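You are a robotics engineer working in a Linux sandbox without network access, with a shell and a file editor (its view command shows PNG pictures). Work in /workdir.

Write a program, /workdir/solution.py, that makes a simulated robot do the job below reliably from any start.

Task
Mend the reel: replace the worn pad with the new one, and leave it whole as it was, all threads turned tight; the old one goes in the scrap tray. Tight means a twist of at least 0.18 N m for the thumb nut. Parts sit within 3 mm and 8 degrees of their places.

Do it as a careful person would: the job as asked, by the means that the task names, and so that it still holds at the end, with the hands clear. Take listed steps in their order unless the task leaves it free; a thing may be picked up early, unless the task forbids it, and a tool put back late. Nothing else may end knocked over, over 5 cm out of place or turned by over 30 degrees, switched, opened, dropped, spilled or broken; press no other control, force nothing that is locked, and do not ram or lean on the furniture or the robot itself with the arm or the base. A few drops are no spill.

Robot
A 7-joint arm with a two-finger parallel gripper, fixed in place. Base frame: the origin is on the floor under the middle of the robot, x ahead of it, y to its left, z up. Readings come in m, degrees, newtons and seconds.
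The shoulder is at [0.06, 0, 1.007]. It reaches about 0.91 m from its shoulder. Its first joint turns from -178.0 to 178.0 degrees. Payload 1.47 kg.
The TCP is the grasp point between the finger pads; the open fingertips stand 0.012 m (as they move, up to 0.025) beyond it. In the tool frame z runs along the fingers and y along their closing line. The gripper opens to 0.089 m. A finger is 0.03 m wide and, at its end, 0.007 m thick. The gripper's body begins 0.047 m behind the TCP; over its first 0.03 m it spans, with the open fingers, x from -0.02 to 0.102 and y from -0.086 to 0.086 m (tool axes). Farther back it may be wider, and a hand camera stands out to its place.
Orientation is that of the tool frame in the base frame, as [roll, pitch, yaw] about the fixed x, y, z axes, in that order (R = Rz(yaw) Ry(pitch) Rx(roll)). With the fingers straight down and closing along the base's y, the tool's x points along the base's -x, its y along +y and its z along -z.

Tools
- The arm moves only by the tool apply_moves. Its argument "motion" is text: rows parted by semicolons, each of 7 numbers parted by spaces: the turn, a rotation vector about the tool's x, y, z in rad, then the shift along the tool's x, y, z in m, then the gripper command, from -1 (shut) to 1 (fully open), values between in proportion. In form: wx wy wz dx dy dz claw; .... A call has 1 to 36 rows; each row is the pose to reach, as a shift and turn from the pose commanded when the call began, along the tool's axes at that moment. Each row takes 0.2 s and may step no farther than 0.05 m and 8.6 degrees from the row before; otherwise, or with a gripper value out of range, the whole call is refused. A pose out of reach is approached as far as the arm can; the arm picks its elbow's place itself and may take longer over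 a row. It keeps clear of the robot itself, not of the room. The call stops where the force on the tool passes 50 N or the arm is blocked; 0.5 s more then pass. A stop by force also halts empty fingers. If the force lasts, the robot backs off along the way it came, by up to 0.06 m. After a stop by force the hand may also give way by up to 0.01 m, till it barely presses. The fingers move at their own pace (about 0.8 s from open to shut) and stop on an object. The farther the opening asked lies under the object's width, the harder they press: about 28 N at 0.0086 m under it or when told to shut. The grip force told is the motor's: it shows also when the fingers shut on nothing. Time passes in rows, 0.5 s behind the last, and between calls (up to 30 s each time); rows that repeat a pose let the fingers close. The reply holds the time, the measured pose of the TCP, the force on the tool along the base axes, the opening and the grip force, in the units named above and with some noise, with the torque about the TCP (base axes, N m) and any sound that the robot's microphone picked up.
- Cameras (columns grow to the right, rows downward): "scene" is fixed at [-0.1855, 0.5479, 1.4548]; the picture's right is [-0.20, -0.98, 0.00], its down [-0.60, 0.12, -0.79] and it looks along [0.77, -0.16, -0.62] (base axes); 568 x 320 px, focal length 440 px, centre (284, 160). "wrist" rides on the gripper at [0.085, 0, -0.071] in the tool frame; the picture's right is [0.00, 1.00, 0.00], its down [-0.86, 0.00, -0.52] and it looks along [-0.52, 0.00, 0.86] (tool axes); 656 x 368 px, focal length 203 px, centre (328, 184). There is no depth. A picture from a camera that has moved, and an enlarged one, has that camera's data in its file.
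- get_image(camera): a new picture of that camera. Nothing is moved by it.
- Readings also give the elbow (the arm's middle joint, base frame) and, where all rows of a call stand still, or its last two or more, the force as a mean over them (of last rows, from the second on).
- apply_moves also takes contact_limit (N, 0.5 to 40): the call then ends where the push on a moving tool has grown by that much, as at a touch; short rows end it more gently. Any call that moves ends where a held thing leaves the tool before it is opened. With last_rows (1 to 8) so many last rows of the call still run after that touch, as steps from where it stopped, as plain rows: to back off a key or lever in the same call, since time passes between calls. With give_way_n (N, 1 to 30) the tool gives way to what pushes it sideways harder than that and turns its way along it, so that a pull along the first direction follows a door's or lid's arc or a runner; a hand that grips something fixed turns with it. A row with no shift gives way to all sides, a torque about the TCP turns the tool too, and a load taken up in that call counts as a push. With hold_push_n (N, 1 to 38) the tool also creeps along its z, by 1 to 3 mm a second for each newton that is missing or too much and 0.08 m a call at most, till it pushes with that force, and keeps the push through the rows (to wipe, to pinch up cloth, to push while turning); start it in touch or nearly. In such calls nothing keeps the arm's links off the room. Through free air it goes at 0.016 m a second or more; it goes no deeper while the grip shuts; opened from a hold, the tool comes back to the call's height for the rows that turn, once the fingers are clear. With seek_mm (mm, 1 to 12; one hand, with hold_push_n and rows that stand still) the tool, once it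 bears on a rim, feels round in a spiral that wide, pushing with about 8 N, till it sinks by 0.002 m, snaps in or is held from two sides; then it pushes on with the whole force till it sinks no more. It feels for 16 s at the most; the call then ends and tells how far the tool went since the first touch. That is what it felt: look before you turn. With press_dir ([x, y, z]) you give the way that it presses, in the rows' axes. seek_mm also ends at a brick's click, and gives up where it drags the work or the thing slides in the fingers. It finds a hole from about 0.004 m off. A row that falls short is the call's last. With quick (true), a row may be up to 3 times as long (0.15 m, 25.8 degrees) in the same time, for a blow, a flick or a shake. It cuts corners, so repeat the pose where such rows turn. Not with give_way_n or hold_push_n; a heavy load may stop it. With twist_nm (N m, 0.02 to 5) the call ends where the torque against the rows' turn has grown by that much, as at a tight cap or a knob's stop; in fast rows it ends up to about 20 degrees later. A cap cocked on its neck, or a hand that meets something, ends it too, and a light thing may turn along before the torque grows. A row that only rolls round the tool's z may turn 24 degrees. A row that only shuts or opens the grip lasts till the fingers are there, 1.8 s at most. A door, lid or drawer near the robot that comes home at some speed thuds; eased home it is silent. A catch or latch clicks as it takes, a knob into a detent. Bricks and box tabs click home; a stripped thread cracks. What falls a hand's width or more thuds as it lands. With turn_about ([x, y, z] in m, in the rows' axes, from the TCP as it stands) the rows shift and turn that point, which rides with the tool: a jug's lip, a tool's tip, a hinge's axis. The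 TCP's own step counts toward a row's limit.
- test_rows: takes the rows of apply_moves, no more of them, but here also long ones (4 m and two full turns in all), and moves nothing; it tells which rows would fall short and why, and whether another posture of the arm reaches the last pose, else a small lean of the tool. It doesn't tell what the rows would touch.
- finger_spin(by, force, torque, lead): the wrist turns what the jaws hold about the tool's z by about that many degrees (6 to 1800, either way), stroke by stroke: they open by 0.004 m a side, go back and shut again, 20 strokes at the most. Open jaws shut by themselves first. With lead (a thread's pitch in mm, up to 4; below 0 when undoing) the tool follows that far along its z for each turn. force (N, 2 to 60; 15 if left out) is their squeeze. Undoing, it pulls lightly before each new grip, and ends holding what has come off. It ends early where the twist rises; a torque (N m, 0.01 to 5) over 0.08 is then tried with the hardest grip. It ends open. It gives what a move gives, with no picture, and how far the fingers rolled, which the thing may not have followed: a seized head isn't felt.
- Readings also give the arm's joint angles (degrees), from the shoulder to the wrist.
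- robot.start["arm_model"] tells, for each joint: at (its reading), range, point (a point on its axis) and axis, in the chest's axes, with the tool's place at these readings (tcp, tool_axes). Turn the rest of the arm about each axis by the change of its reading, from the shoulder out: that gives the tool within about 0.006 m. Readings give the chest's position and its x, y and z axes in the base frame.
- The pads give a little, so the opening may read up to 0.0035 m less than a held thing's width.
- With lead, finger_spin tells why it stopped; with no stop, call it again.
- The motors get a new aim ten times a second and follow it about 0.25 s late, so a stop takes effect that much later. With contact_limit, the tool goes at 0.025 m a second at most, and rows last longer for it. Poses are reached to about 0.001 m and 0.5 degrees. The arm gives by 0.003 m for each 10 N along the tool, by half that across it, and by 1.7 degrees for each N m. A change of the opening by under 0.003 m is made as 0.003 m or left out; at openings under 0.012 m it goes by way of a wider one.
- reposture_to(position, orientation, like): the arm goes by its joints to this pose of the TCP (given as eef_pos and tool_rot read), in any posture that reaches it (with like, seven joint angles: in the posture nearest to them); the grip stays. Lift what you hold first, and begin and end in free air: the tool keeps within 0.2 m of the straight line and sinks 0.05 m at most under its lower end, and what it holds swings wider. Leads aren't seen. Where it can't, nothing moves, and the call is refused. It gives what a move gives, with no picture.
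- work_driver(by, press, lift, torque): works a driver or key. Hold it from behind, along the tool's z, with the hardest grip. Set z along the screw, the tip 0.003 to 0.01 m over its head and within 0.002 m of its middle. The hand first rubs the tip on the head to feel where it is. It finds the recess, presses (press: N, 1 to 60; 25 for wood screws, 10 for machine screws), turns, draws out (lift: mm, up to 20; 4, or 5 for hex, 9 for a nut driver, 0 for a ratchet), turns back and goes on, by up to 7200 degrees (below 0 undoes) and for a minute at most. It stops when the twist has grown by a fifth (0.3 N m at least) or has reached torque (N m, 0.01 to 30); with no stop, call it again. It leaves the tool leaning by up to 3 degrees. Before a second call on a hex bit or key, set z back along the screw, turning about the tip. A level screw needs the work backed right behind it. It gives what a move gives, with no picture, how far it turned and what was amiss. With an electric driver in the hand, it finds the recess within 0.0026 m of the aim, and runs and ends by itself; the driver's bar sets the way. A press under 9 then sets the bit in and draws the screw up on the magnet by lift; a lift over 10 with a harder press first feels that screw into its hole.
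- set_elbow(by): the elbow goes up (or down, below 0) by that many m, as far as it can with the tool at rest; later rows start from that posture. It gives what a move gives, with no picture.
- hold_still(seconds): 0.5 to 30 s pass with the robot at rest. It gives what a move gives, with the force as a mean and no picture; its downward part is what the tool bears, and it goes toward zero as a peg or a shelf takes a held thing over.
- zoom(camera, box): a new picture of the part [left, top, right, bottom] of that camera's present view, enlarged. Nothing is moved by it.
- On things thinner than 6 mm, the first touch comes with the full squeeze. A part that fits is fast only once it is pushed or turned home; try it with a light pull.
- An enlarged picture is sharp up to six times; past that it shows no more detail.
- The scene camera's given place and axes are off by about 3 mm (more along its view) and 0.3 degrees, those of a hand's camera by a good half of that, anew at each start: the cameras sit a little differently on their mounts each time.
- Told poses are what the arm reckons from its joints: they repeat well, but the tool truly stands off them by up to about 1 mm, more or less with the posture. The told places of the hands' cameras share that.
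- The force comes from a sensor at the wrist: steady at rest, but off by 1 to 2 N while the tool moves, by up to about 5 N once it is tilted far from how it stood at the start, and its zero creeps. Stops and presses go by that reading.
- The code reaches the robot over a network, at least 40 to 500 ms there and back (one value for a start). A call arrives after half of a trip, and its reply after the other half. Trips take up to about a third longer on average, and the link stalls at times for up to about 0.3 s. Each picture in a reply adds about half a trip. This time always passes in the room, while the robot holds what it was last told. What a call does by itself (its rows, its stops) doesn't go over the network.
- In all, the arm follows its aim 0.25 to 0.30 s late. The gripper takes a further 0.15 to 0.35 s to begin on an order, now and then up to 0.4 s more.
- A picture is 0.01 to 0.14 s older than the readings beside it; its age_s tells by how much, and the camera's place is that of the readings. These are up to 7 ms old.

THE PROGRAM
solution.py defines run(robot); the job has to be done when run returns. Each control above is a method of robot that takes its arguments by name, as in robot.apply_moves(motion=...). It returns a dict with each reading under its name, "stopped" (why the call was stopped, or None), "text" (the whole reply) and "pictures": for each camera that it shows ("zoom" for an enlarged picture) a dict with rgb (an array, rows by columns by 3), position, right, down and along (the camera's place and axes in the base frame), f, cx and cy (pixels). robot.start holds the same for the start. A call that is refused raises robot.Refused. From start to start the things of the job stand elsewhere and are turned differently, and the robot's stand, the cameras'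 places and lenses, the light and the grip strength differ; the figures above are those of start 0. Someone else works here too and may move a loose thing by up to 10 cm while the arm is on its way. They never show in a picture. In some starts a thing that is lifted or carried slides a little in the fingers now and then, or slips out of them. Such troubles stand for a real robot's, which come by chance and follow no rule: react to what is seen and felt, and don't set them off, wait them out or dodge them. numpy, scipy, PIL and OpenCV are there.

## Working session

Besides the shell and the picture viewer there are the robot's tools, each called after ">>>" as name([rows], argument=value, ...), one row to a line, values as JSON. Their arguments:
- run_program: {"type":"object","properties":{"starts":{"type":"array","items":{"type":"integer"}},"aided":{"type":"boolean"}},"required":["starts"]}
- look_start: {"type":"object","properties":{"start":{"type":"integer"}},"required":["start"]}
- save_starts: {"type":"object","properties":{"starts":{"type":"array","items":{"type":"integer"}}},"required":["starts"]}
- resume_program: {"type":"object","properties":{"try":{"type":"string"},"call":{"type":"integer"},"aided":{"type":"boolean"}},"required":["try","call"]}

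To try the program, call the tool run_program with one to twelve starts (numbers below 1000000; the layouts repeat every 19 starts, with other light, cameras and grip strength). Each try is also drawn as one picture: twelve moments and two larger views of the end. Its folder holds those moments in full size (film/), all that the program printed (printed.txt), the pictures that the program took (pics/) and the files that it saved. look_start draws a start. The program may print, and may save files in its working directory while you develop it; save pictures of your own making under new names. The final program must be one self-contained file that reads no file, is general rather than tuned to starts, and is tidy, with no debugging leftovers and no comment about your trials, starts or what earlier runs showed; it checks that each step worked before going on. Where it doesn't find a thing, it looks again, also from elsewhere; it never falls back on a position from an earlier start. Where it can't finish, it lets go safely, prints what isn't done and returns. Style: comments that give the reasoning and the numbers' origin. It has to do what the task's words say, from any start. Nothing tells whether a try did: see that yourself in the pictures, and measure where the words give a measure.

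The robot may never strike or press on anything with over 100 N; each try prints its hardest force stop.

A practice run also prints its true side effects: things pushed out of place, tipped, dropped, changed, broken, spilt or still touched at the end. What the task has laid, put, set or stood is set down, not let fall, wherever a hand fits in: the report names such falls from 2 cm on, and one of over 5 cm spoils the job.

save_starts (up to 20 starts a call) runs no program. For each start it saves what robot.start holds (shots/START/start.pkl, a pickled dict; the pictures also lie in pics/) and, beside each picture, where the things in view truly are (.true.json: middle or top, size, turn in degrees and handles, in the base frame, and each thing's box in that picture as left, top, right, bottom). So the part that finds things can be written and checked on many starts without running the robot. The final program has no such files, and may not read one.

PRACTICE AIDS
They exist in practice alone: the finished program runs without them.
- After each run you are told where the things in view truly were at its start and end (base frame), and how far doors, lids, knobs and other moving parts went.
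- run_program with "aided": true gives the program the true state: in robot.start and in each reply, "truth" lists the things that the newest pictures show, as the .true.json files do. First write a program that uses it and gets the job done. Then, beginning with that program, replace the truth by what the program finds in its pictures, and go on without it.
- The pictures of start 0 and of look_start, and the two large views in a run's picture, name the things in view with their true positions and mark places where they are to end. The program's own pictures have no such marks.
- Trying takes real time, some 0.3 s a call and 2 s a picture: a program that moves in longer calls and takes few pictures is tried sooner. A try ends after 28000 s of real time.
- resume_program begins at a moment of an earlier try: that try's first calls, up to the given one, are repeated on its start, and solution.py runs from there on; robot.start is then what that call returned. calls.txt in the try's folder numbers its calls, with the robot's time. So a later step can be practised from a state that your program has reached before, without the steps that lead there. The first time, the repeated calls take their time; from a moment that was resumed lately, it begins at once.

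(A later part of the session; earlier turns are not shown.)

>>> run_program(starts=[85,66,57,63,68,69,94,95,97,98,99,101], aided=true)

```text
start 85: the program ran to its end; ended at 594 s after 317 calls; force stops 0; side effects: reel roll on the floor; picture: runs/022_start85/film.png
truly, at the start (base frame, m): reel base middle [0.236, 0.422, 0.789], turned -107.0 degrees; new pad middle [0.469, 0.107, 0.744], turned 97.0 degrees; white reel flange middle [0.236, 0.422, 0.79], turned -107.0 degrees; satin ribbon roll middle [0.236, 0.422, 0.795], turned -107.0 degrees; blue reel flange middle [0.236, 0.422, 0.816], turned -107.0 degrees; thumb nut middle [0.236, 0.422, 0.831], turned -107.0 degrees; scrap tray top [0.474, 0.294, 0.744], turned 2.0 degrees; flower center middle [0.527, 0.004, 0.748], turned -135.0 degrees; leaf pair middle [0.583, 0.053, 0.744], turned -70.0 degrees; scrap tray middle [0.474, 0.294, 0.75], turned 2.0 degrees; leaf pair middle [0.58, -0.056, 0.744], turned -35.0 degrees
truly, at the end (base frame, m): reel base middle [0.236, 0.422, 0.789], turned -107.0 degrees; new pad middle [0.469, 0.107, 0.744], turned 97.0 degrees; white reel flange middle [0.236, 0.422, 0.79], turned -107.0 degrees; blue reel flange middle [0.112, 0.493, 0.748], turned -95.0 degrees; thumb nut middle [0.148, 0.573, 0.747], turned -56.0 degrees; scrap tray top [0.474, 0.294, 0.744], turned 2.0 degrees; scrap tray middle [0.474, 0.294, 0.75], turned 2.0 degrees
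plan {('worn pad', False): 0.015, ('ribbon roll', True): 0.11, ('ribbon roll', False): 0.03}
DROP ('ribbon roll', False) 0.030 from the reel
t=141 n=78 Trying again: the ribbon roll slipped out of the fingers.
t=184 n=105 Trying again: the ribbon roll was not found.
t=244 n=139 Trying again: the ribbon roll is out of reach.
t=310 n=173 Trying again: the ribbon roll is out of reach.
t=384 n=212 Trying again: the ribbon roll was not found.
t=462 n=250 Trying again: the ribbon roll was not found.
t=524 n=283 Trying again: the ribbon roll was not found.
t=588 n=314 Trying again: the arm fell short of a place.
t=588 n=314 Stopped, as eight attempts failed.  Not done: take off the ribbon roll; take off the white flange; lay the worn pad in the scrap tray; put on the new pad; put on the white flange; put on the ribbon roll; put on the blue flange; screw the thumb nut on tight.
real min 30

start 66: the program ran to its end; ended at 536 s after 323 calls; force stops 0; side effects: none; picture: runs/022_start66/film.png
truly, at the start (base frame, m): reel base middle [0.236, 0.422, 0.789], turned -107.0 degrees; new pad middle [0.469, 0.107, 0.744], turned 97.0 degrees; white reel flange middle [0.236, 0.422, 0.79], turned -107.0 degrees; blue reel flange middle [0.236, 0.422, 0.816], turned -107.0 degrees; thumb nut middle [0.236, 0.422, 0.831], turned -107.0 degrees; scrap tray top [0.474, 0.294, 0.744], turned 2.0 degrees; scrap tray middle [0.474, 0.294, 0.75], turned 2.0 degrees; leaf pair middle [0.583, 0.053, 0.744], turned -70.0 degrees; flower center middle [0.527, 0.004, 0.748], turned -135.0 degrees; pink blossom middle [0.658, 0.12, 0.744], turned -135.0 degrees
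truly, at the end (base frame, m): reel base middle [0.236, 0.422, 0.789], turned -107.0 degrees; white reel flange middle [0.236, 0.422, 0.79], turned 42.0 degrees; blue reel flange middle [0.236, 0.422, 0.816], turned -112.0 degrees; thumb nut middle [0.236, 0.422, 0.831], turned -79.0 degrees; worn pad middle [0.473, 0.293, 0.748], turned 29.0 degrees; scrap tray top [0.474, 0.294, 0.744], turned 2.0 degrees; scrap tray middle [0.474, 0.294, 0.75], turned 2.0 degrees; thread mast middle [0.085, 0.75, 0.835], turned -135.0 degrees; leaflet middle [0.518, 0.651, 0.873], turned -49.0 degrees; green serger cone middle [-0.035, 0.629, 0.787], turned -135.0 degrees; mast block middle [0.085, 0.75, 0.76], turned -45.0 degrees
plan {('worn pad', False): 0.015, ('ribbon roll', False): 0.06, ('white flange', False): 0.11}
DROP ('ribbon roll', False) 0.060 from the reel
t=137 n=78 Trying again: the ribbon roll slipped out of the fingers.
DROP ('white flange', False) 0.110 from the reel
t=208 n=119 Trying again: the white flange slipped out of the fingers.
DROP ('worn pad', False) 0.015 from the reel
t=273 n=158 Trying again: the worn pad slipped out of the fingers.
t=534 n=321 Done: the reel is whole with the new pad, the nut is tight and the worn pad is in the tray.
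real min 39

start 57: the program ran to its end; ended at 602 s after 365 calls; force stops 0; side effects: none; picture: runs/022_start57/film.png
truly, at the start (base frame, m): reel base middle [0.443, 0.56, 0.789], turned -80.0 degrees; new pad middle [0.553, 0.438, 0.744], turned 175.0 degrees; white reel flange middle [0.443, 0.56, 0.79], turned -80.0 degrees; satin ribbon roll middle [0.443, 0.56, 0.795], turned -80.0 degrees; blue reel flange middle [0.443, 0.56, 0.816], turned -80.0 degrees; thumb nut middle [0.443, 0.56, 0.831], turned -80.0 degrees; scrap tray top [0.602, 0.305, 0.744], turned -30.0 degrees; scrap tray middle [0.602, 0.305, 0.75], turned -30.0 degrees; flower center middle [0.633, 0.039, 0.748], turned -135.0 degrees; leaf pair middle [0.689, 0.089, 0.744], turned -70.0 degrees; pink blossom middle [0.764, 0.156, 0.744], turned -135.0 degrees
truly, at the end (base frame, m): reel base middle [0.443, 0.56, 0.789], turned -80.0 degrees; white reel flange middle [0.443, 0.56, 0.79], turned -84.0 degrees; satin ribbon roll middle [0.444, 0.56, 0.795], turned -83.0 degrees; blue reel flange middle [0.443, 0.561, 0.816], turned -16.0 degrees; thumb nut middle [0.443, 0.56, 0.831], turned 86.0 degrees; worn pad middle [0.601, 0.304, 0.748], turned 151.0 degrees; scrap tray top [0.602, 0.305, 0.744], turned -30.0 degrees; leaflet middle [0.607, 0.695, 0.873], turned -45.0 degrees; thread mast middle [0.191, 0.785, 0.835], turned -135.0 degrees; scrap tray middle [0.602, 0.305, 0.75], turned -30.0 degrees; mast block middle [0.191, 0.785, 0.76], turned -45.0 degrees
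plan {('blue flange', True): 0.06, ('thumb nut', False): 0.08, ('blue flange', False): 0.11}
t=34 n=23 Trying again: FAKE miss of the thumb nut.
DROP ('thumb nut', False) 0.080 from the reel
t=115 n=56 Trying again: the thumb nut slipped out of the fingers.
DROP ('blue flange', False) 0.110 from the reel
t=168 n=94 Trying again: the blue flange slipped out of the fingers.
t=342 n=206 Trying again: the white flange slipped out of the fingers.
DROP ('blue flange', True) 0.061 from the reel
t=410 n=258 Trying again: the blue flange slipped out of the fingers.
t=491 n=308 Trying again: the thumb nut sat badly in the fingers.
t=599 n=363 Done: the reel is whole with the new pad, the nut is tight and the worn pad is in the tray.
real min 41

start 63: the program ran to its end; ended at 558 s after 379 calls; force stops 0; side effects: none; picture: runs/022_start63/film.png
truly, at the start (base frame, m): reel base middle [0.421, 0.413, 0.789], turned -45.0 degrees; new pad middle [0.551, 0.174, 0.744], turned 72.0 degrees; white reel flange middle [0.421, 0.413, 0.79], turned -45.0 degrees; satin ribbon roll middle [0.421, 0.413, 0.795], turned -45.0 degrees; blue reel flange middle [0.421, 0.413, 0.816], turned -45.0 degrees; thumb nut middle [0.421, 0.413, 0.831], turned -45.0 degrees; scrap tray top [0.608, 0.304, 0.744], turned -44.0 degrees; flower center middle [0.633, 0.039, 0.748], turned -135.0 degrees; leaf pair middle [0.689, 0.089, 0.744], turned -70.0 degrees; scrap tray middle [0.608, 0.304, 0.75], turned -44.0 degrees; leaf pair middle [0.686, -0.021, 0.744], turned -35.0 degrees
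truly, at the end (base frame, m): reel base middle [0.421, 0.413, 0.789], turned -45.0 degrees; white reel flange middle [0.422, 0.414, 0.79], turned -10.0 degrees; satin ribbon roll middle [0.422, 0.413, 0.795], turned -46.0 degrees; blue reel flange middle [0.421, 0.414, 0.816], turned -42.0 degrees; thumb nut middle [0.489, 0.235, 0.754], turned -142.0 degrees; worn pad middle [0.607, 0.303, 0.748], turned 0.0 degrees; scrap tray top [0.608, 0.304, 0.744], turned -44.0 degrees; scrap tray middle [0.608, 0.304, 0.75], turned -44.0 degrees; flower center middle [0.633, 0.039, 0.748], turned -135.0 degrees; leaf pair middle [0.689, 0.089, 0.744], turned -70.0 degrees; pink blossom middle [0.764, 0.156, 0.744], turned -135.0 degrees; leaf pair middle [0.686, -0.021, 0.744], turned -35.0 degrees
plan {('white flange', True): 0.06, ('thumb nut', True): 0.045, ('worn pad', False): 0.11}
DROP ('worn pad', False) 0.110 from the reel
t=190 n=111 Trying again: the worn pad slipped out of the fingers.
DROP ('white flange', True) 0.060 from the reel
t=265 n=165 Trying again: the white flange slipped out of the fingers.
DROP ('thumb nut', True) 0.045 from the reel
t=370 n=241 Trying again: the thumb nut slipped out of the fingers.
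t=402 n=270 Trying again: the thumb nut sat badly in the fingers.
t=421 n=285 Trying again: the thumb nut slipped out of the fingers.
t=423 n=288 Trying again: the thumb nut is out of reach.
t=461 n=311 Trying again: something is under the thumb nut.
t=478 n=322 Trying again: something is under the thumb nut.
t=512 n=347 Trying again: the thumb nut sat badly in the fingers.
t=552 n=375 Trying again: the thumb nut sat badly in the fingers.
t=552 n=375 Stopped, as eight attempts failed.  Not done: screw the thumb nut on tight.
real min 34

start 68: the program ran to its end; ended at 596 s after 298 calls; force stops 0; side effects: none; picture: runs/022_start68/film.png
truly, at the start (base frame, m): reel base middle [0.525, 0.5, 0.789], turned -60.0 degrees; new pad middle [0.484, 0.186, 0.744], turned 109.0 degrees; white reel flange middle [0.525, 0.5, 0.79], turned -60.0 degrees; satin ribbon roll middle [0.525, 0.5, 0.795], turned -60.0 degrees; blue reel flange middle [0.525, 0.5, 0.816], turned -60.0 degrees; thumb nut middle [0.525, 0.5, 0.831], turned -60.0 degrees; scrap tray top [0.629, 0.328, 0.744], turned 155.0 degrees
truly, at the end (base frame, m): reel base middle [0.525, 0.5, 0.789], turned -60.0 degrees; white reel flange middle [0.525, 0.501, 0.79], turned -48.0 degrees; satin ribbon roll middle [0.525, 0.501, 0.795], turned -100.0 degrees; blue reel flange middle [0.525, 0.5, 0.816], turned 108.0 degrees; thumb nut middle [0.525, 0.5, 0.831], turned -28.0 degrees; worn pad middle [0.627, 0.328, 0.748], turned -169.0 degrees; scrap tray top [0.629, 0.328, 0.744], turned 155.0 degrees; leaflet middle [0.703, 0.654, 0.873], turned -45.0 degrees; scrap tray middle [0.629, 0.328, 0.75], turned 155.0 degrees; thread mast middle [0.226, 0.75,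 0.835], turned -135.0 degrees; mast block middle [0.226, 0.75, 0.76], turned -45.0 degrees
plan {('blue flange', True): 0.11, ('ribbon roll', False): 0.06, ('new pad', True): 0.0}
DROP ('ribbon roll', False) 0.061 from the reel
t=160 n=76 Trying again: the ribbon roll slipped out of the fingers.
DROP ('new pad', True) 0.001 from the reel
t=299 n=143 Trying again: the new pad slipped out of the fingers.
DROP ('blue flange', True) 0.110 from the reel
t=425 n=216 Trying again: the blue flange slipped out of the fingers.
t=593 n=296 Done: the reel is whole with the new pad, the nut is tight and the worn pad is in the tray.
real min 42

start 69: the program ran to its end; ended at 605 s after 326 calls; force stops 0; side effects: none; picture: runs/022_start69/film.png
truly, at the start (base frame, m): reel base middle [0.344, 0.293, 0.789], turned -109.0 degrees; new pad middle [0.385, 0.135, 0.744], turned -138.0 degrees; white reel flange middle [0.344, 0.293, 0.79], turned -109.0 degrees; satin ribbon roll middle [0.344, 0.293, 0.795], turned -109.0 degrees; blue reel flange middle [0.344, 0.293, 0.816], turned -109.0 degrees; thumb nut middle [0.344, 0.293, 0.831], turned -109.0 degrees; scrap tray top [0.59, 0.234, 0.744], turned -41.0 degrees; green serger cone middle [0.0, 0.594, 0.787], turned -135.0 degrees; thread mast middle [0.12, 0.714, 0.835], turned -135.0 degrees
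truly, at the end (base frame, m): reel base middle [0.344, 0.293, 0.789], turned -109.0 degrees; white reel flange middle [0.345, 0.293, 0.79], turned -108.0 degrees; satin ribbon roll middle [0.345, 0.293, 0.795], turned -108.0 degrees; blue reel flange middle [0.344, 0.293, 0.816], turned -57.0 degrees; thumb nut middle [0.344, 0.293, 0.831], turned 61.0 degrees; worn pad middle [0.59, 0.234, 0.748], turned -33.0 degrees; scrap tray top [0.59, 0.234, 0.744], turned -41.0 degrees; scrap tray middle [0.59, 0.234, 0.75], turned -41.0 degrees; leaflet middle [0.614, 0.535, 0.873], turned -49.0 degrees
plan {('blue flange', False): 0.015, ('thumb nut', True): 0.11, ('worn pad', False): 0.08}
DROP ('blue flange', False) 0.015 from the reel
t=126 n=62 Trying again: the blue flange slipped out of the fingers.
DROP ('worn pad', False) 0.080 from the reel
t=253 n=131 Trying again: the worn pad slipped out of the fingers.
t=275 n=145 Trying again: the fingers landed on something at the worn pad.
t=315 n=166 Trying again: the worn pad sat badly in the fingers.
DROP ('thumb nut', True) 0.110 from the reel
t=484 n=272 Trying again: the thumb nut slipped out of the fingers.
t=602 n=324 Done: the reel is whole with the new pad, the nut is tight and the worn pad is in the tray.
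real min 40

start 94: the program ran to its end; ended at 227 s after 111 calls; force stops 0; side effects: none; picture: runs/022_start94/film.png
truly, at the start (base frame, m): reel base middle [0.424, 0.418, 0.789], turned 1.0 degrees; new pad middle [0.487, 0.238, 0.744], turned 176.0 degrees; white reel flange middle [0.424, 0.418, 0.79], turned 1.0 degrees; satin ribbon roll middle [0.424, 0.418, 0.795], turned 1.0 degrees; blue reel flange middle [0.424, 0.418, 0.816], turned 1.0 degrees; thumb nut middle [0.424, 0.418, 0.831], turned 1.0 degrees; scrap tray top [0.606, 0.337, 0.744], turned -48.0 degrees; green serger cone middle [0.071, 0.665, 0.787], turned -135.0 degrees; thread mast middle [0.191, 0.785, 0.835], turned -135.0 degrees; cone holder middle [-0.028, 0.721, 0.76], turned -135.0 degrees
truly, at the end (base frame, m): reel base middle [0.424, 0.418, 0.789], turned 1.0 degrees; new pad middle [0.487, 0.238, 0.744], turned 176.0 degrees; white reel flange middle [0.425, 0.418, 0.79], turned -1.0 degrees; satin ribbon roll middle [0.425, 0.418, 0.795], turned -4.0 degrees; blue reel flange middle [0.425, 0.418, 0.816], turned -4.0 degrees; thumb nut middle [0.376, 0.429, 0.762], turned 72.0 degrees; scrap tray top [0.606, 0.337, 0.744], turned -48.0 degrees; scrap tray middle [0.606, 0.337, 0.75], turned -48.0 degrees; leaflet middle [0.639, 0.593, 0.873], turned -35.0 degrees; thread mast middle [0.191, 0.785, 0.835], turned -135.0 degrees; green serger cone middle [0.071, 0.665, 0.787], turned -135.0 degrees; mast block middle [0.191, 0.785, 0.76], turned -45.0 degrees
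plan {('worn pad', False): 0.03, ('blue flange', True): 0.015, ('thumb nut', False): 0.015}
DROP ('thumb nut', False) 0.015 from the reel
t=115 n=47 Trying again: the thumb nut slipped out of the fingers.
t=136 n=60 Trying again: the fingers landed on something at the thumb nut.
t=151 n=68 Trying again: the fingers landed on something at the thumb nut.
t=165 n=76 Trying again: the fingers landed on something at the thumb nut.
t=179 n=84 Trying again: the fingers landed on something at the thumb nut.
t=194 n=92 Trying again: the fingers landed on something at the thumb nut.
t=208 n=100 Trying again: the fingers landed on something at the thumb nut.
t=222 n=108 Trying again: the fingers landed on something at the thumb nut.
t=222 n=108 Stopped, as eight attempts failed.  Not done: take off the thumb nut; take off the blue flange; take off the ribbon roll; take off the white flange; lay the worn pad in the scrap tray; put on the new pad; put on the white flange; put on the ribbon roll; put on the blue flange; screw the thumb nut on tight.
real min 16

start 95: the program ran to its end; ended at 652 s after 318 calls; force stops 0; side effects: none; picture: runs/022_start95/film.png
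truly, at the start (base frame, m): reel base middle [0.443, 0.56, 0.789], turned -80.0 degrees; new pad middle [0.553, 0.438, 0.744], turned 175.0 degrees; white reel flange middle [0.443, 0.56, 0.79], turned -80.0 degrees; satin ribbon roll middle [0.443, 0.56, 0.795], turned -80.0 degrees; blue reel flange middle [0.443, 0.56, 0.816], turned -80.0 degrees; thumb nut middle [0.443, 0.56, 0.831], turned -80.0 degrees; scrap tray top [0.602, 0.305, 0.744], turned -30.0 degrees; flower center middle [0.633, 0.039, 0.748], turned -135.0 degrees; scrap tray middle [0.602, 0.305, 0.75], turned -30.0 degrees; leaf pair middle [0.689, 0.089, 0.744], turned -70.0 degrees; leaf pair middle [0.686, -0.021, 0.744], turned -35.0 degrees; pink blossom middle [0.764, 0.156, 0.744], turned -135.0 degrees; flower center middle [0.753, 0.018, 0.748], turned -135.0 degrees
truly, at the end (base frame, m): reel base middle [0.443, 0.56, 0.789], turned -80.0 degrees; white reel flange middle [0.443, 0.561, 0.79], turned -80.0 degrees; satin ribbon roll middle [0.443, 0.561, 0.795], turned -132.0 degrees; blue reel flange middle [0.443, 0.561, 0.816], turned -81.0 degrees; thumb nut middle [0.443, 0.56, 0.831], turned -48.0 degrees; worn pad middle [0.601, 0.305, 0.748], turned 153.0 degrees; scrap tray top [0.602, 0.305, 0.744], turned -30.0 degrees; leaflet middle [0.607, 0.695, 0.873], turned -45.0 degrees; thread mast middle [0.191, 0.785, 0.835], turned -135.0 degrees; scrap tray middle [0.602, 0.305, 0.75], turned -30.0 degrees; mast block middle [0.191, 0.785, 0.76], turned -45.0 degrees; green serger cone middle [0.071, 0.665, 0.787], turned -135.0 degrees
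plan {('thumb nut', False): 0.03, ('white flange', False): 0.045, ('ribbon roll', True): 0.11}
DROP ('thumb nut', False) 0.030 from the reel
t=111 n=49 Trying again: the thumb nut slipped out of the fingers.
DROP ('white flange', False) 0.045 from the reel
t=240 n=114 Trying again: the white flange slipped out of the fingers.
DROP ('ribbon roll', True) 0.110 from the reel
t=440 n=214 Trying again: the ribbon roll slipped out of the fingers.
t=616 n=297 Trying again: FAKE miss of the thumb nut.
t=648 n=316 Done: the reel is whole with the new pad, the nut is tight and the worn pad is in the tray.
real min 42

start 97: the program ran to its end; ended at 510 s after 285 calls; force stops 0; side effects: none; picture: runs/022_start97/film.png
truly, at the start (base frame, m): reel base middle [0.436, 0.534, 0.789], turned -52.0 degrees; new pad middle [0.243, 0.553, 0.744], turned 88.0 degrees; white reel flange middle [0.436, 0.534, 0.79], turned -52.0 degrees; satin ribbon roll middle [0.436, 0.534, 0.795], turned -52.0 degrees; blue reel flange middle [0.436, 0.534, 0.816], turned -52.0 degrees; thumb nut middle [0.436, 0.534, 0.831], turned -52.0 degrees; scrap tray top [0.444, 0.283, 0.744], turned 116.0 degrees
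truly, at the end (base frame, m): reel base middle [0.436, 0.534, 0.789], turned -52.0 degrees; white reel flange middle [0.436, 0.534, 0.79], turned -53.0 degrees; satin ribbon roll middle [0.437, 0.534, 0.795], turned -73.0 degrees; blue reel flange middle [0.436, 0.535, 0.816], turned -52.0 degrees; thumb nut middle [0.436, 0.534, 0.831], turned -13.0 degrees; worn pad middle [0.444, 0.285, 0.748], turned -72.0 degrees; scrap tray top [0.444, 0.283, 0.744], turned 116.0 degrees; leaflet middle [0.506, 0.76, 0.873], turned -40.0 degrees; scrap tray middle [0.444, 0.283, 0.75], turned 116.0 degrees; pink blossom middle [0.658, 0.262, 0.744], turned -135.0 degrees; leaf pair middle [0.583, 0.195, 0.744], turned -70.0 degrees; flower center middle [0.527, 0.145, 0.748], turned -135.0 degrees
plan {('ribbon roll', True): 0.0, ('thumb nut', True): 0.0, ('ribbon roll', False): 0.08}
DROP ('ribbon roll', False) 0.080 from the reel
t=162 n=82 Trying again: the ribbon roll slipped out of the fingers.
DROP ('ribbon roll', True) 0.001 from the reel
t=329 n=189 Trying again: the ribbon roll slipped out of the fingers.
DROP ('thumb nut', True) 0.000 from the reel
t=414 n=243 Trying again: the thumb nut slipped out of the fingers.
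t=506 n=283 Done: the reel is whole with the new pad, the nut is tight and the worn pad is in the tray.
real min 37

start 98: the program ran to its end; ended at 524 s after 294 calls; force stops 0; side effects: none; picture: runs/022_start98/film.png
truly, at the start (base frame, m): reel base middle [0.337, 0.45, 0.789], turned -46.0 degrees; new pad middle [0.413, 0.326, 0.744], turned -116.0 degrees; white reel flange middle [0.337, 0.45, 0.79], turned -46.0 degrees; satin ribbon roll middle [0.337, 0.45, 0.795], turned -46.0 degrees; blue reel flange middle [0.337, 0.45, 0.816], turned -46.0 degrees; thumb nut middle [0.337, 0.45, 0.831], turned -46.0 degrees; scrap tray top [0.485, 0.228, 0.744], turned -28.0 degrees; flower center middle [0.527, 0.004, 0.748], turned -135.0 degrees; leaf pair middle [0.583, 0.053, 0.744], turned -70.0 degrees; leaf pair middle [0.58, -0.056, 0.744], turned -35.0 degrees; scrap tray middle [0.485, 0.228, 0.75], turned -28.0 degrees; flower center middle [0.647, -0.018, 0.748], turned -135.0 degrees; pink blossom middle [0.658, 0.12, 0.744], turned -135.0 degrees; purple blossom middle [0.711, 0.046, 0.744], turned -118.0 degrees; flower center middle [0.803, 0.046, 0.748], turned -135.0 degrees
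truly, at the end (base frame, m): reel base middle [0.336, 0.45, 0.789], turned -46.0 degrees; white reel flange middle [0.337, 0.451, 0.79], turned 101.0 degrees; blue reel flange middle [0.336, 0.45, 0.816], turned -44.0 degrees; thumb nut middle [0.336, 0.45, 0.831], turned -9.0 degrees; worn pad middle [0.485, 0.228, 0.748], turned -173.0 degrees; scrap tray top [0.485, 0.228, 0.744], turned -28.0 degrees; leaflet middle [0.535, 0.533, 0.873], turned -40.0 degrees; scrap tray middle [0.485, 0.228, 0.75], turned -28.0 degrees; thread mast middle [0.085, 0.75, 0.835], turned -135.0 degrees; mast block middle [0.085, 0.75, 0.76], turned -45.0 degrees; green serger cone middle [-0.035, 0.629, 0.787], turned -135.0 degrees
plan {('white flange', True): 0.015, ('ribbon roll', False): 0.11, ('thumb nut', True): 0.0}
DROP ('ribbon roll', False) 0.111 from the reel
t=150 n=77 Trying again: the ribbon roll slipped out of the fingers.
DROP ('white flange', True) 0.015 from the reel
t=292 n=165 Trying again: the white flange slipped out of the fingers.
DROP ('thumb nut', True) 0.001 from the reel
t=428 n=252 Trying again: the thumb nut slipped out of the fingers.
t=521 n=292 Done: the reel is whole with the new pad, the nut is tight and the worn pad is in the tray.
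real min 39

start 99: the program ran to its end; ended at 741 s after 375 calls; force stops 0; side effects: none; picture: runs/022_start99/film.png
truly, at the start (base frame, m): reel base middle [0.298, 0.462, 0.789], turned -83.0 degrees; new pad middle [0.502, 0.437, 0.744], turned 32.0 degrees; white reel flange middle [0.298, 0.462, 0.79], turned -83.0 degrees; satin ribbon roll middle [0.298, 0.462, 0.795], turned -83.0 degrees; blue reel flange middle [0.298, 0.462, 0.816], turned -83.0 degrees; thumb nut middle [0.298, 0.462, 0.831], turned -83.0 degrees; scrap tray top [0.553, 0.248, 0.744], turned -166.0 degrees; scrap tray middle [0.553, 0.248, 0.75], turned -166.0 degrees
truly, at the end (base frame, m): reel base middle [0.298, 0.462, 0.789], turned -83.0 degrees; white reel flange middle [0.299, 0.462, 0.79], turned -81.0 degrees; satin ribbon roll middle [0.299, 0.462, 0.795], turned -64.0 degrees; blue reel flange middle [0.298, 0.463, 0.816], turned -82.0 degrees; thumb nut middle [0.298, 0.462, 0.831], turned 139.0 degrees; worn pad middle [0.552, 0.248, 0.748], turned -177.0 degrees; scrap tray top [0.553, 0.248, 0.744], turned -166.0 degrees; leaflet middle [0.532, 0.717, 0.873], turned -35.0 degrees; scrap tray middle [0.553, 0.248, 0.75], turned -166.0 degrees; green serger cone middle [0.035, 0.7, 0.787], turned -135.0 degrees; thread mast middle [0.155, 0.82, 0.835], turned -135.0 degrees; mast block middle [0.155, 0.82, 0.76], turned -45.0 degrees
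plan {('ribbon roll', False): 0.11, ('thumb nut', True): 0.11, ('new pad', True): 0.11}
DROP ('ribbon roll', False) 0.110 from the reel
t=167 n=77 Trying again: the ribbon roll slipped out of the fingers.
DROP ('new pad', True) 0.112 from the reel
t=306 n=146 Trying again: the new pad slipped out of the fingers.
DROP ('thumb nut', True) 0.110 from the reel
t=477 n=242 Trying again: the thumb nut slipped out of the fingers.
t=519 n=268 Trying again: the thumb nut sat badly in the fingers.
t=556 n=290 Trying again: the thumb nut sat badly in the fingers.
t=602 n=314 Trying again: the thumb nut sat badly in the fingers.
t=668 n=345 Trying again: FAKE miss of the thumb nut.
t=736 n=373 Done: the reel is whole with the new pad, the nut is tight and the worn pad is in the tray.
real min 46

start 101: the program ran to its end; ended at 527 s after 306 calls; force stops 0; side effects: none; picture: runs/022_start101/film.png
truly, at the start (base frame, m): reel base middle [0.421, 0.413, 0.789], turned -45.0 degrees; new pad middle [0.551, 0.174, 0.744], turned 72.0 degrees; white reel flange middle [0.421, 0.413, 0.79], turned -45.0 degrees; satin ribbon roll middle [0.421, 0.413, 0.795], turned -45.0 degrees; blue reel flange middle [0.421, 0.413, 0.816], turned -45.0 degrees; thumb nut middle [0.421, 0.413, 0.831], turned -45.0 degrees; scrap tray top [0.608, 0.304, 0.744], turned -44.0 degrees
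truly, at the end (base frame, m): reel base middle [0.421, 0.413, 0.789], turned -45.0 degrees; white reel flange middle [0.421, 0.413, 0.79], turned -44.0 degrees; satin ribbon roll middle [0.421, 0.414, 0.795], turned -49.0 degrees; blue reel flange middle [0.421, 0.412, 0.816], turned 70.0 degrees; thumb nut middle [0.421, 0.413, 0.831], turned -10.0 degrees; worn pad middle [0.608, 0.305, 0.748], turned -18.0 degrees; scrap tray top [0.608, 0.304, 0.744], turned -44.0 degrees; scrap tray middle [0.608, 0.304, 0.75], turned -44.0 degrees; leaflet middle [0.638, 0.623, 0.873], turned -40.0 degrees; thread mast middle [0.191, 0.785, 0.835], turned -135.0 degrees
plan {('white flange', False): 0.0, ('new pad', True): 0.03, ('blue flange', False): 0.11}
DROP ('blue flange', False) 0.110 from the reel
t=116 n=63 Trying again: the blue flange slipped out of the fingers.
DROP ('white flange', False) 0.000 from the reel
t=191 n=109 Trying again: the white flange slipped out of the fingers.
DROP ('new pad', True) 0.029 from the reel
t=279 n=158 Trying again: the new pad slipped out of the fingers.
t=466 n=276 Trying again: FAKE miss of the thumb nut.
t=525 n=304 Done: the reel is whole with the new pad, the nut is tight and the worn pad is in the tray.
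real min 38
```

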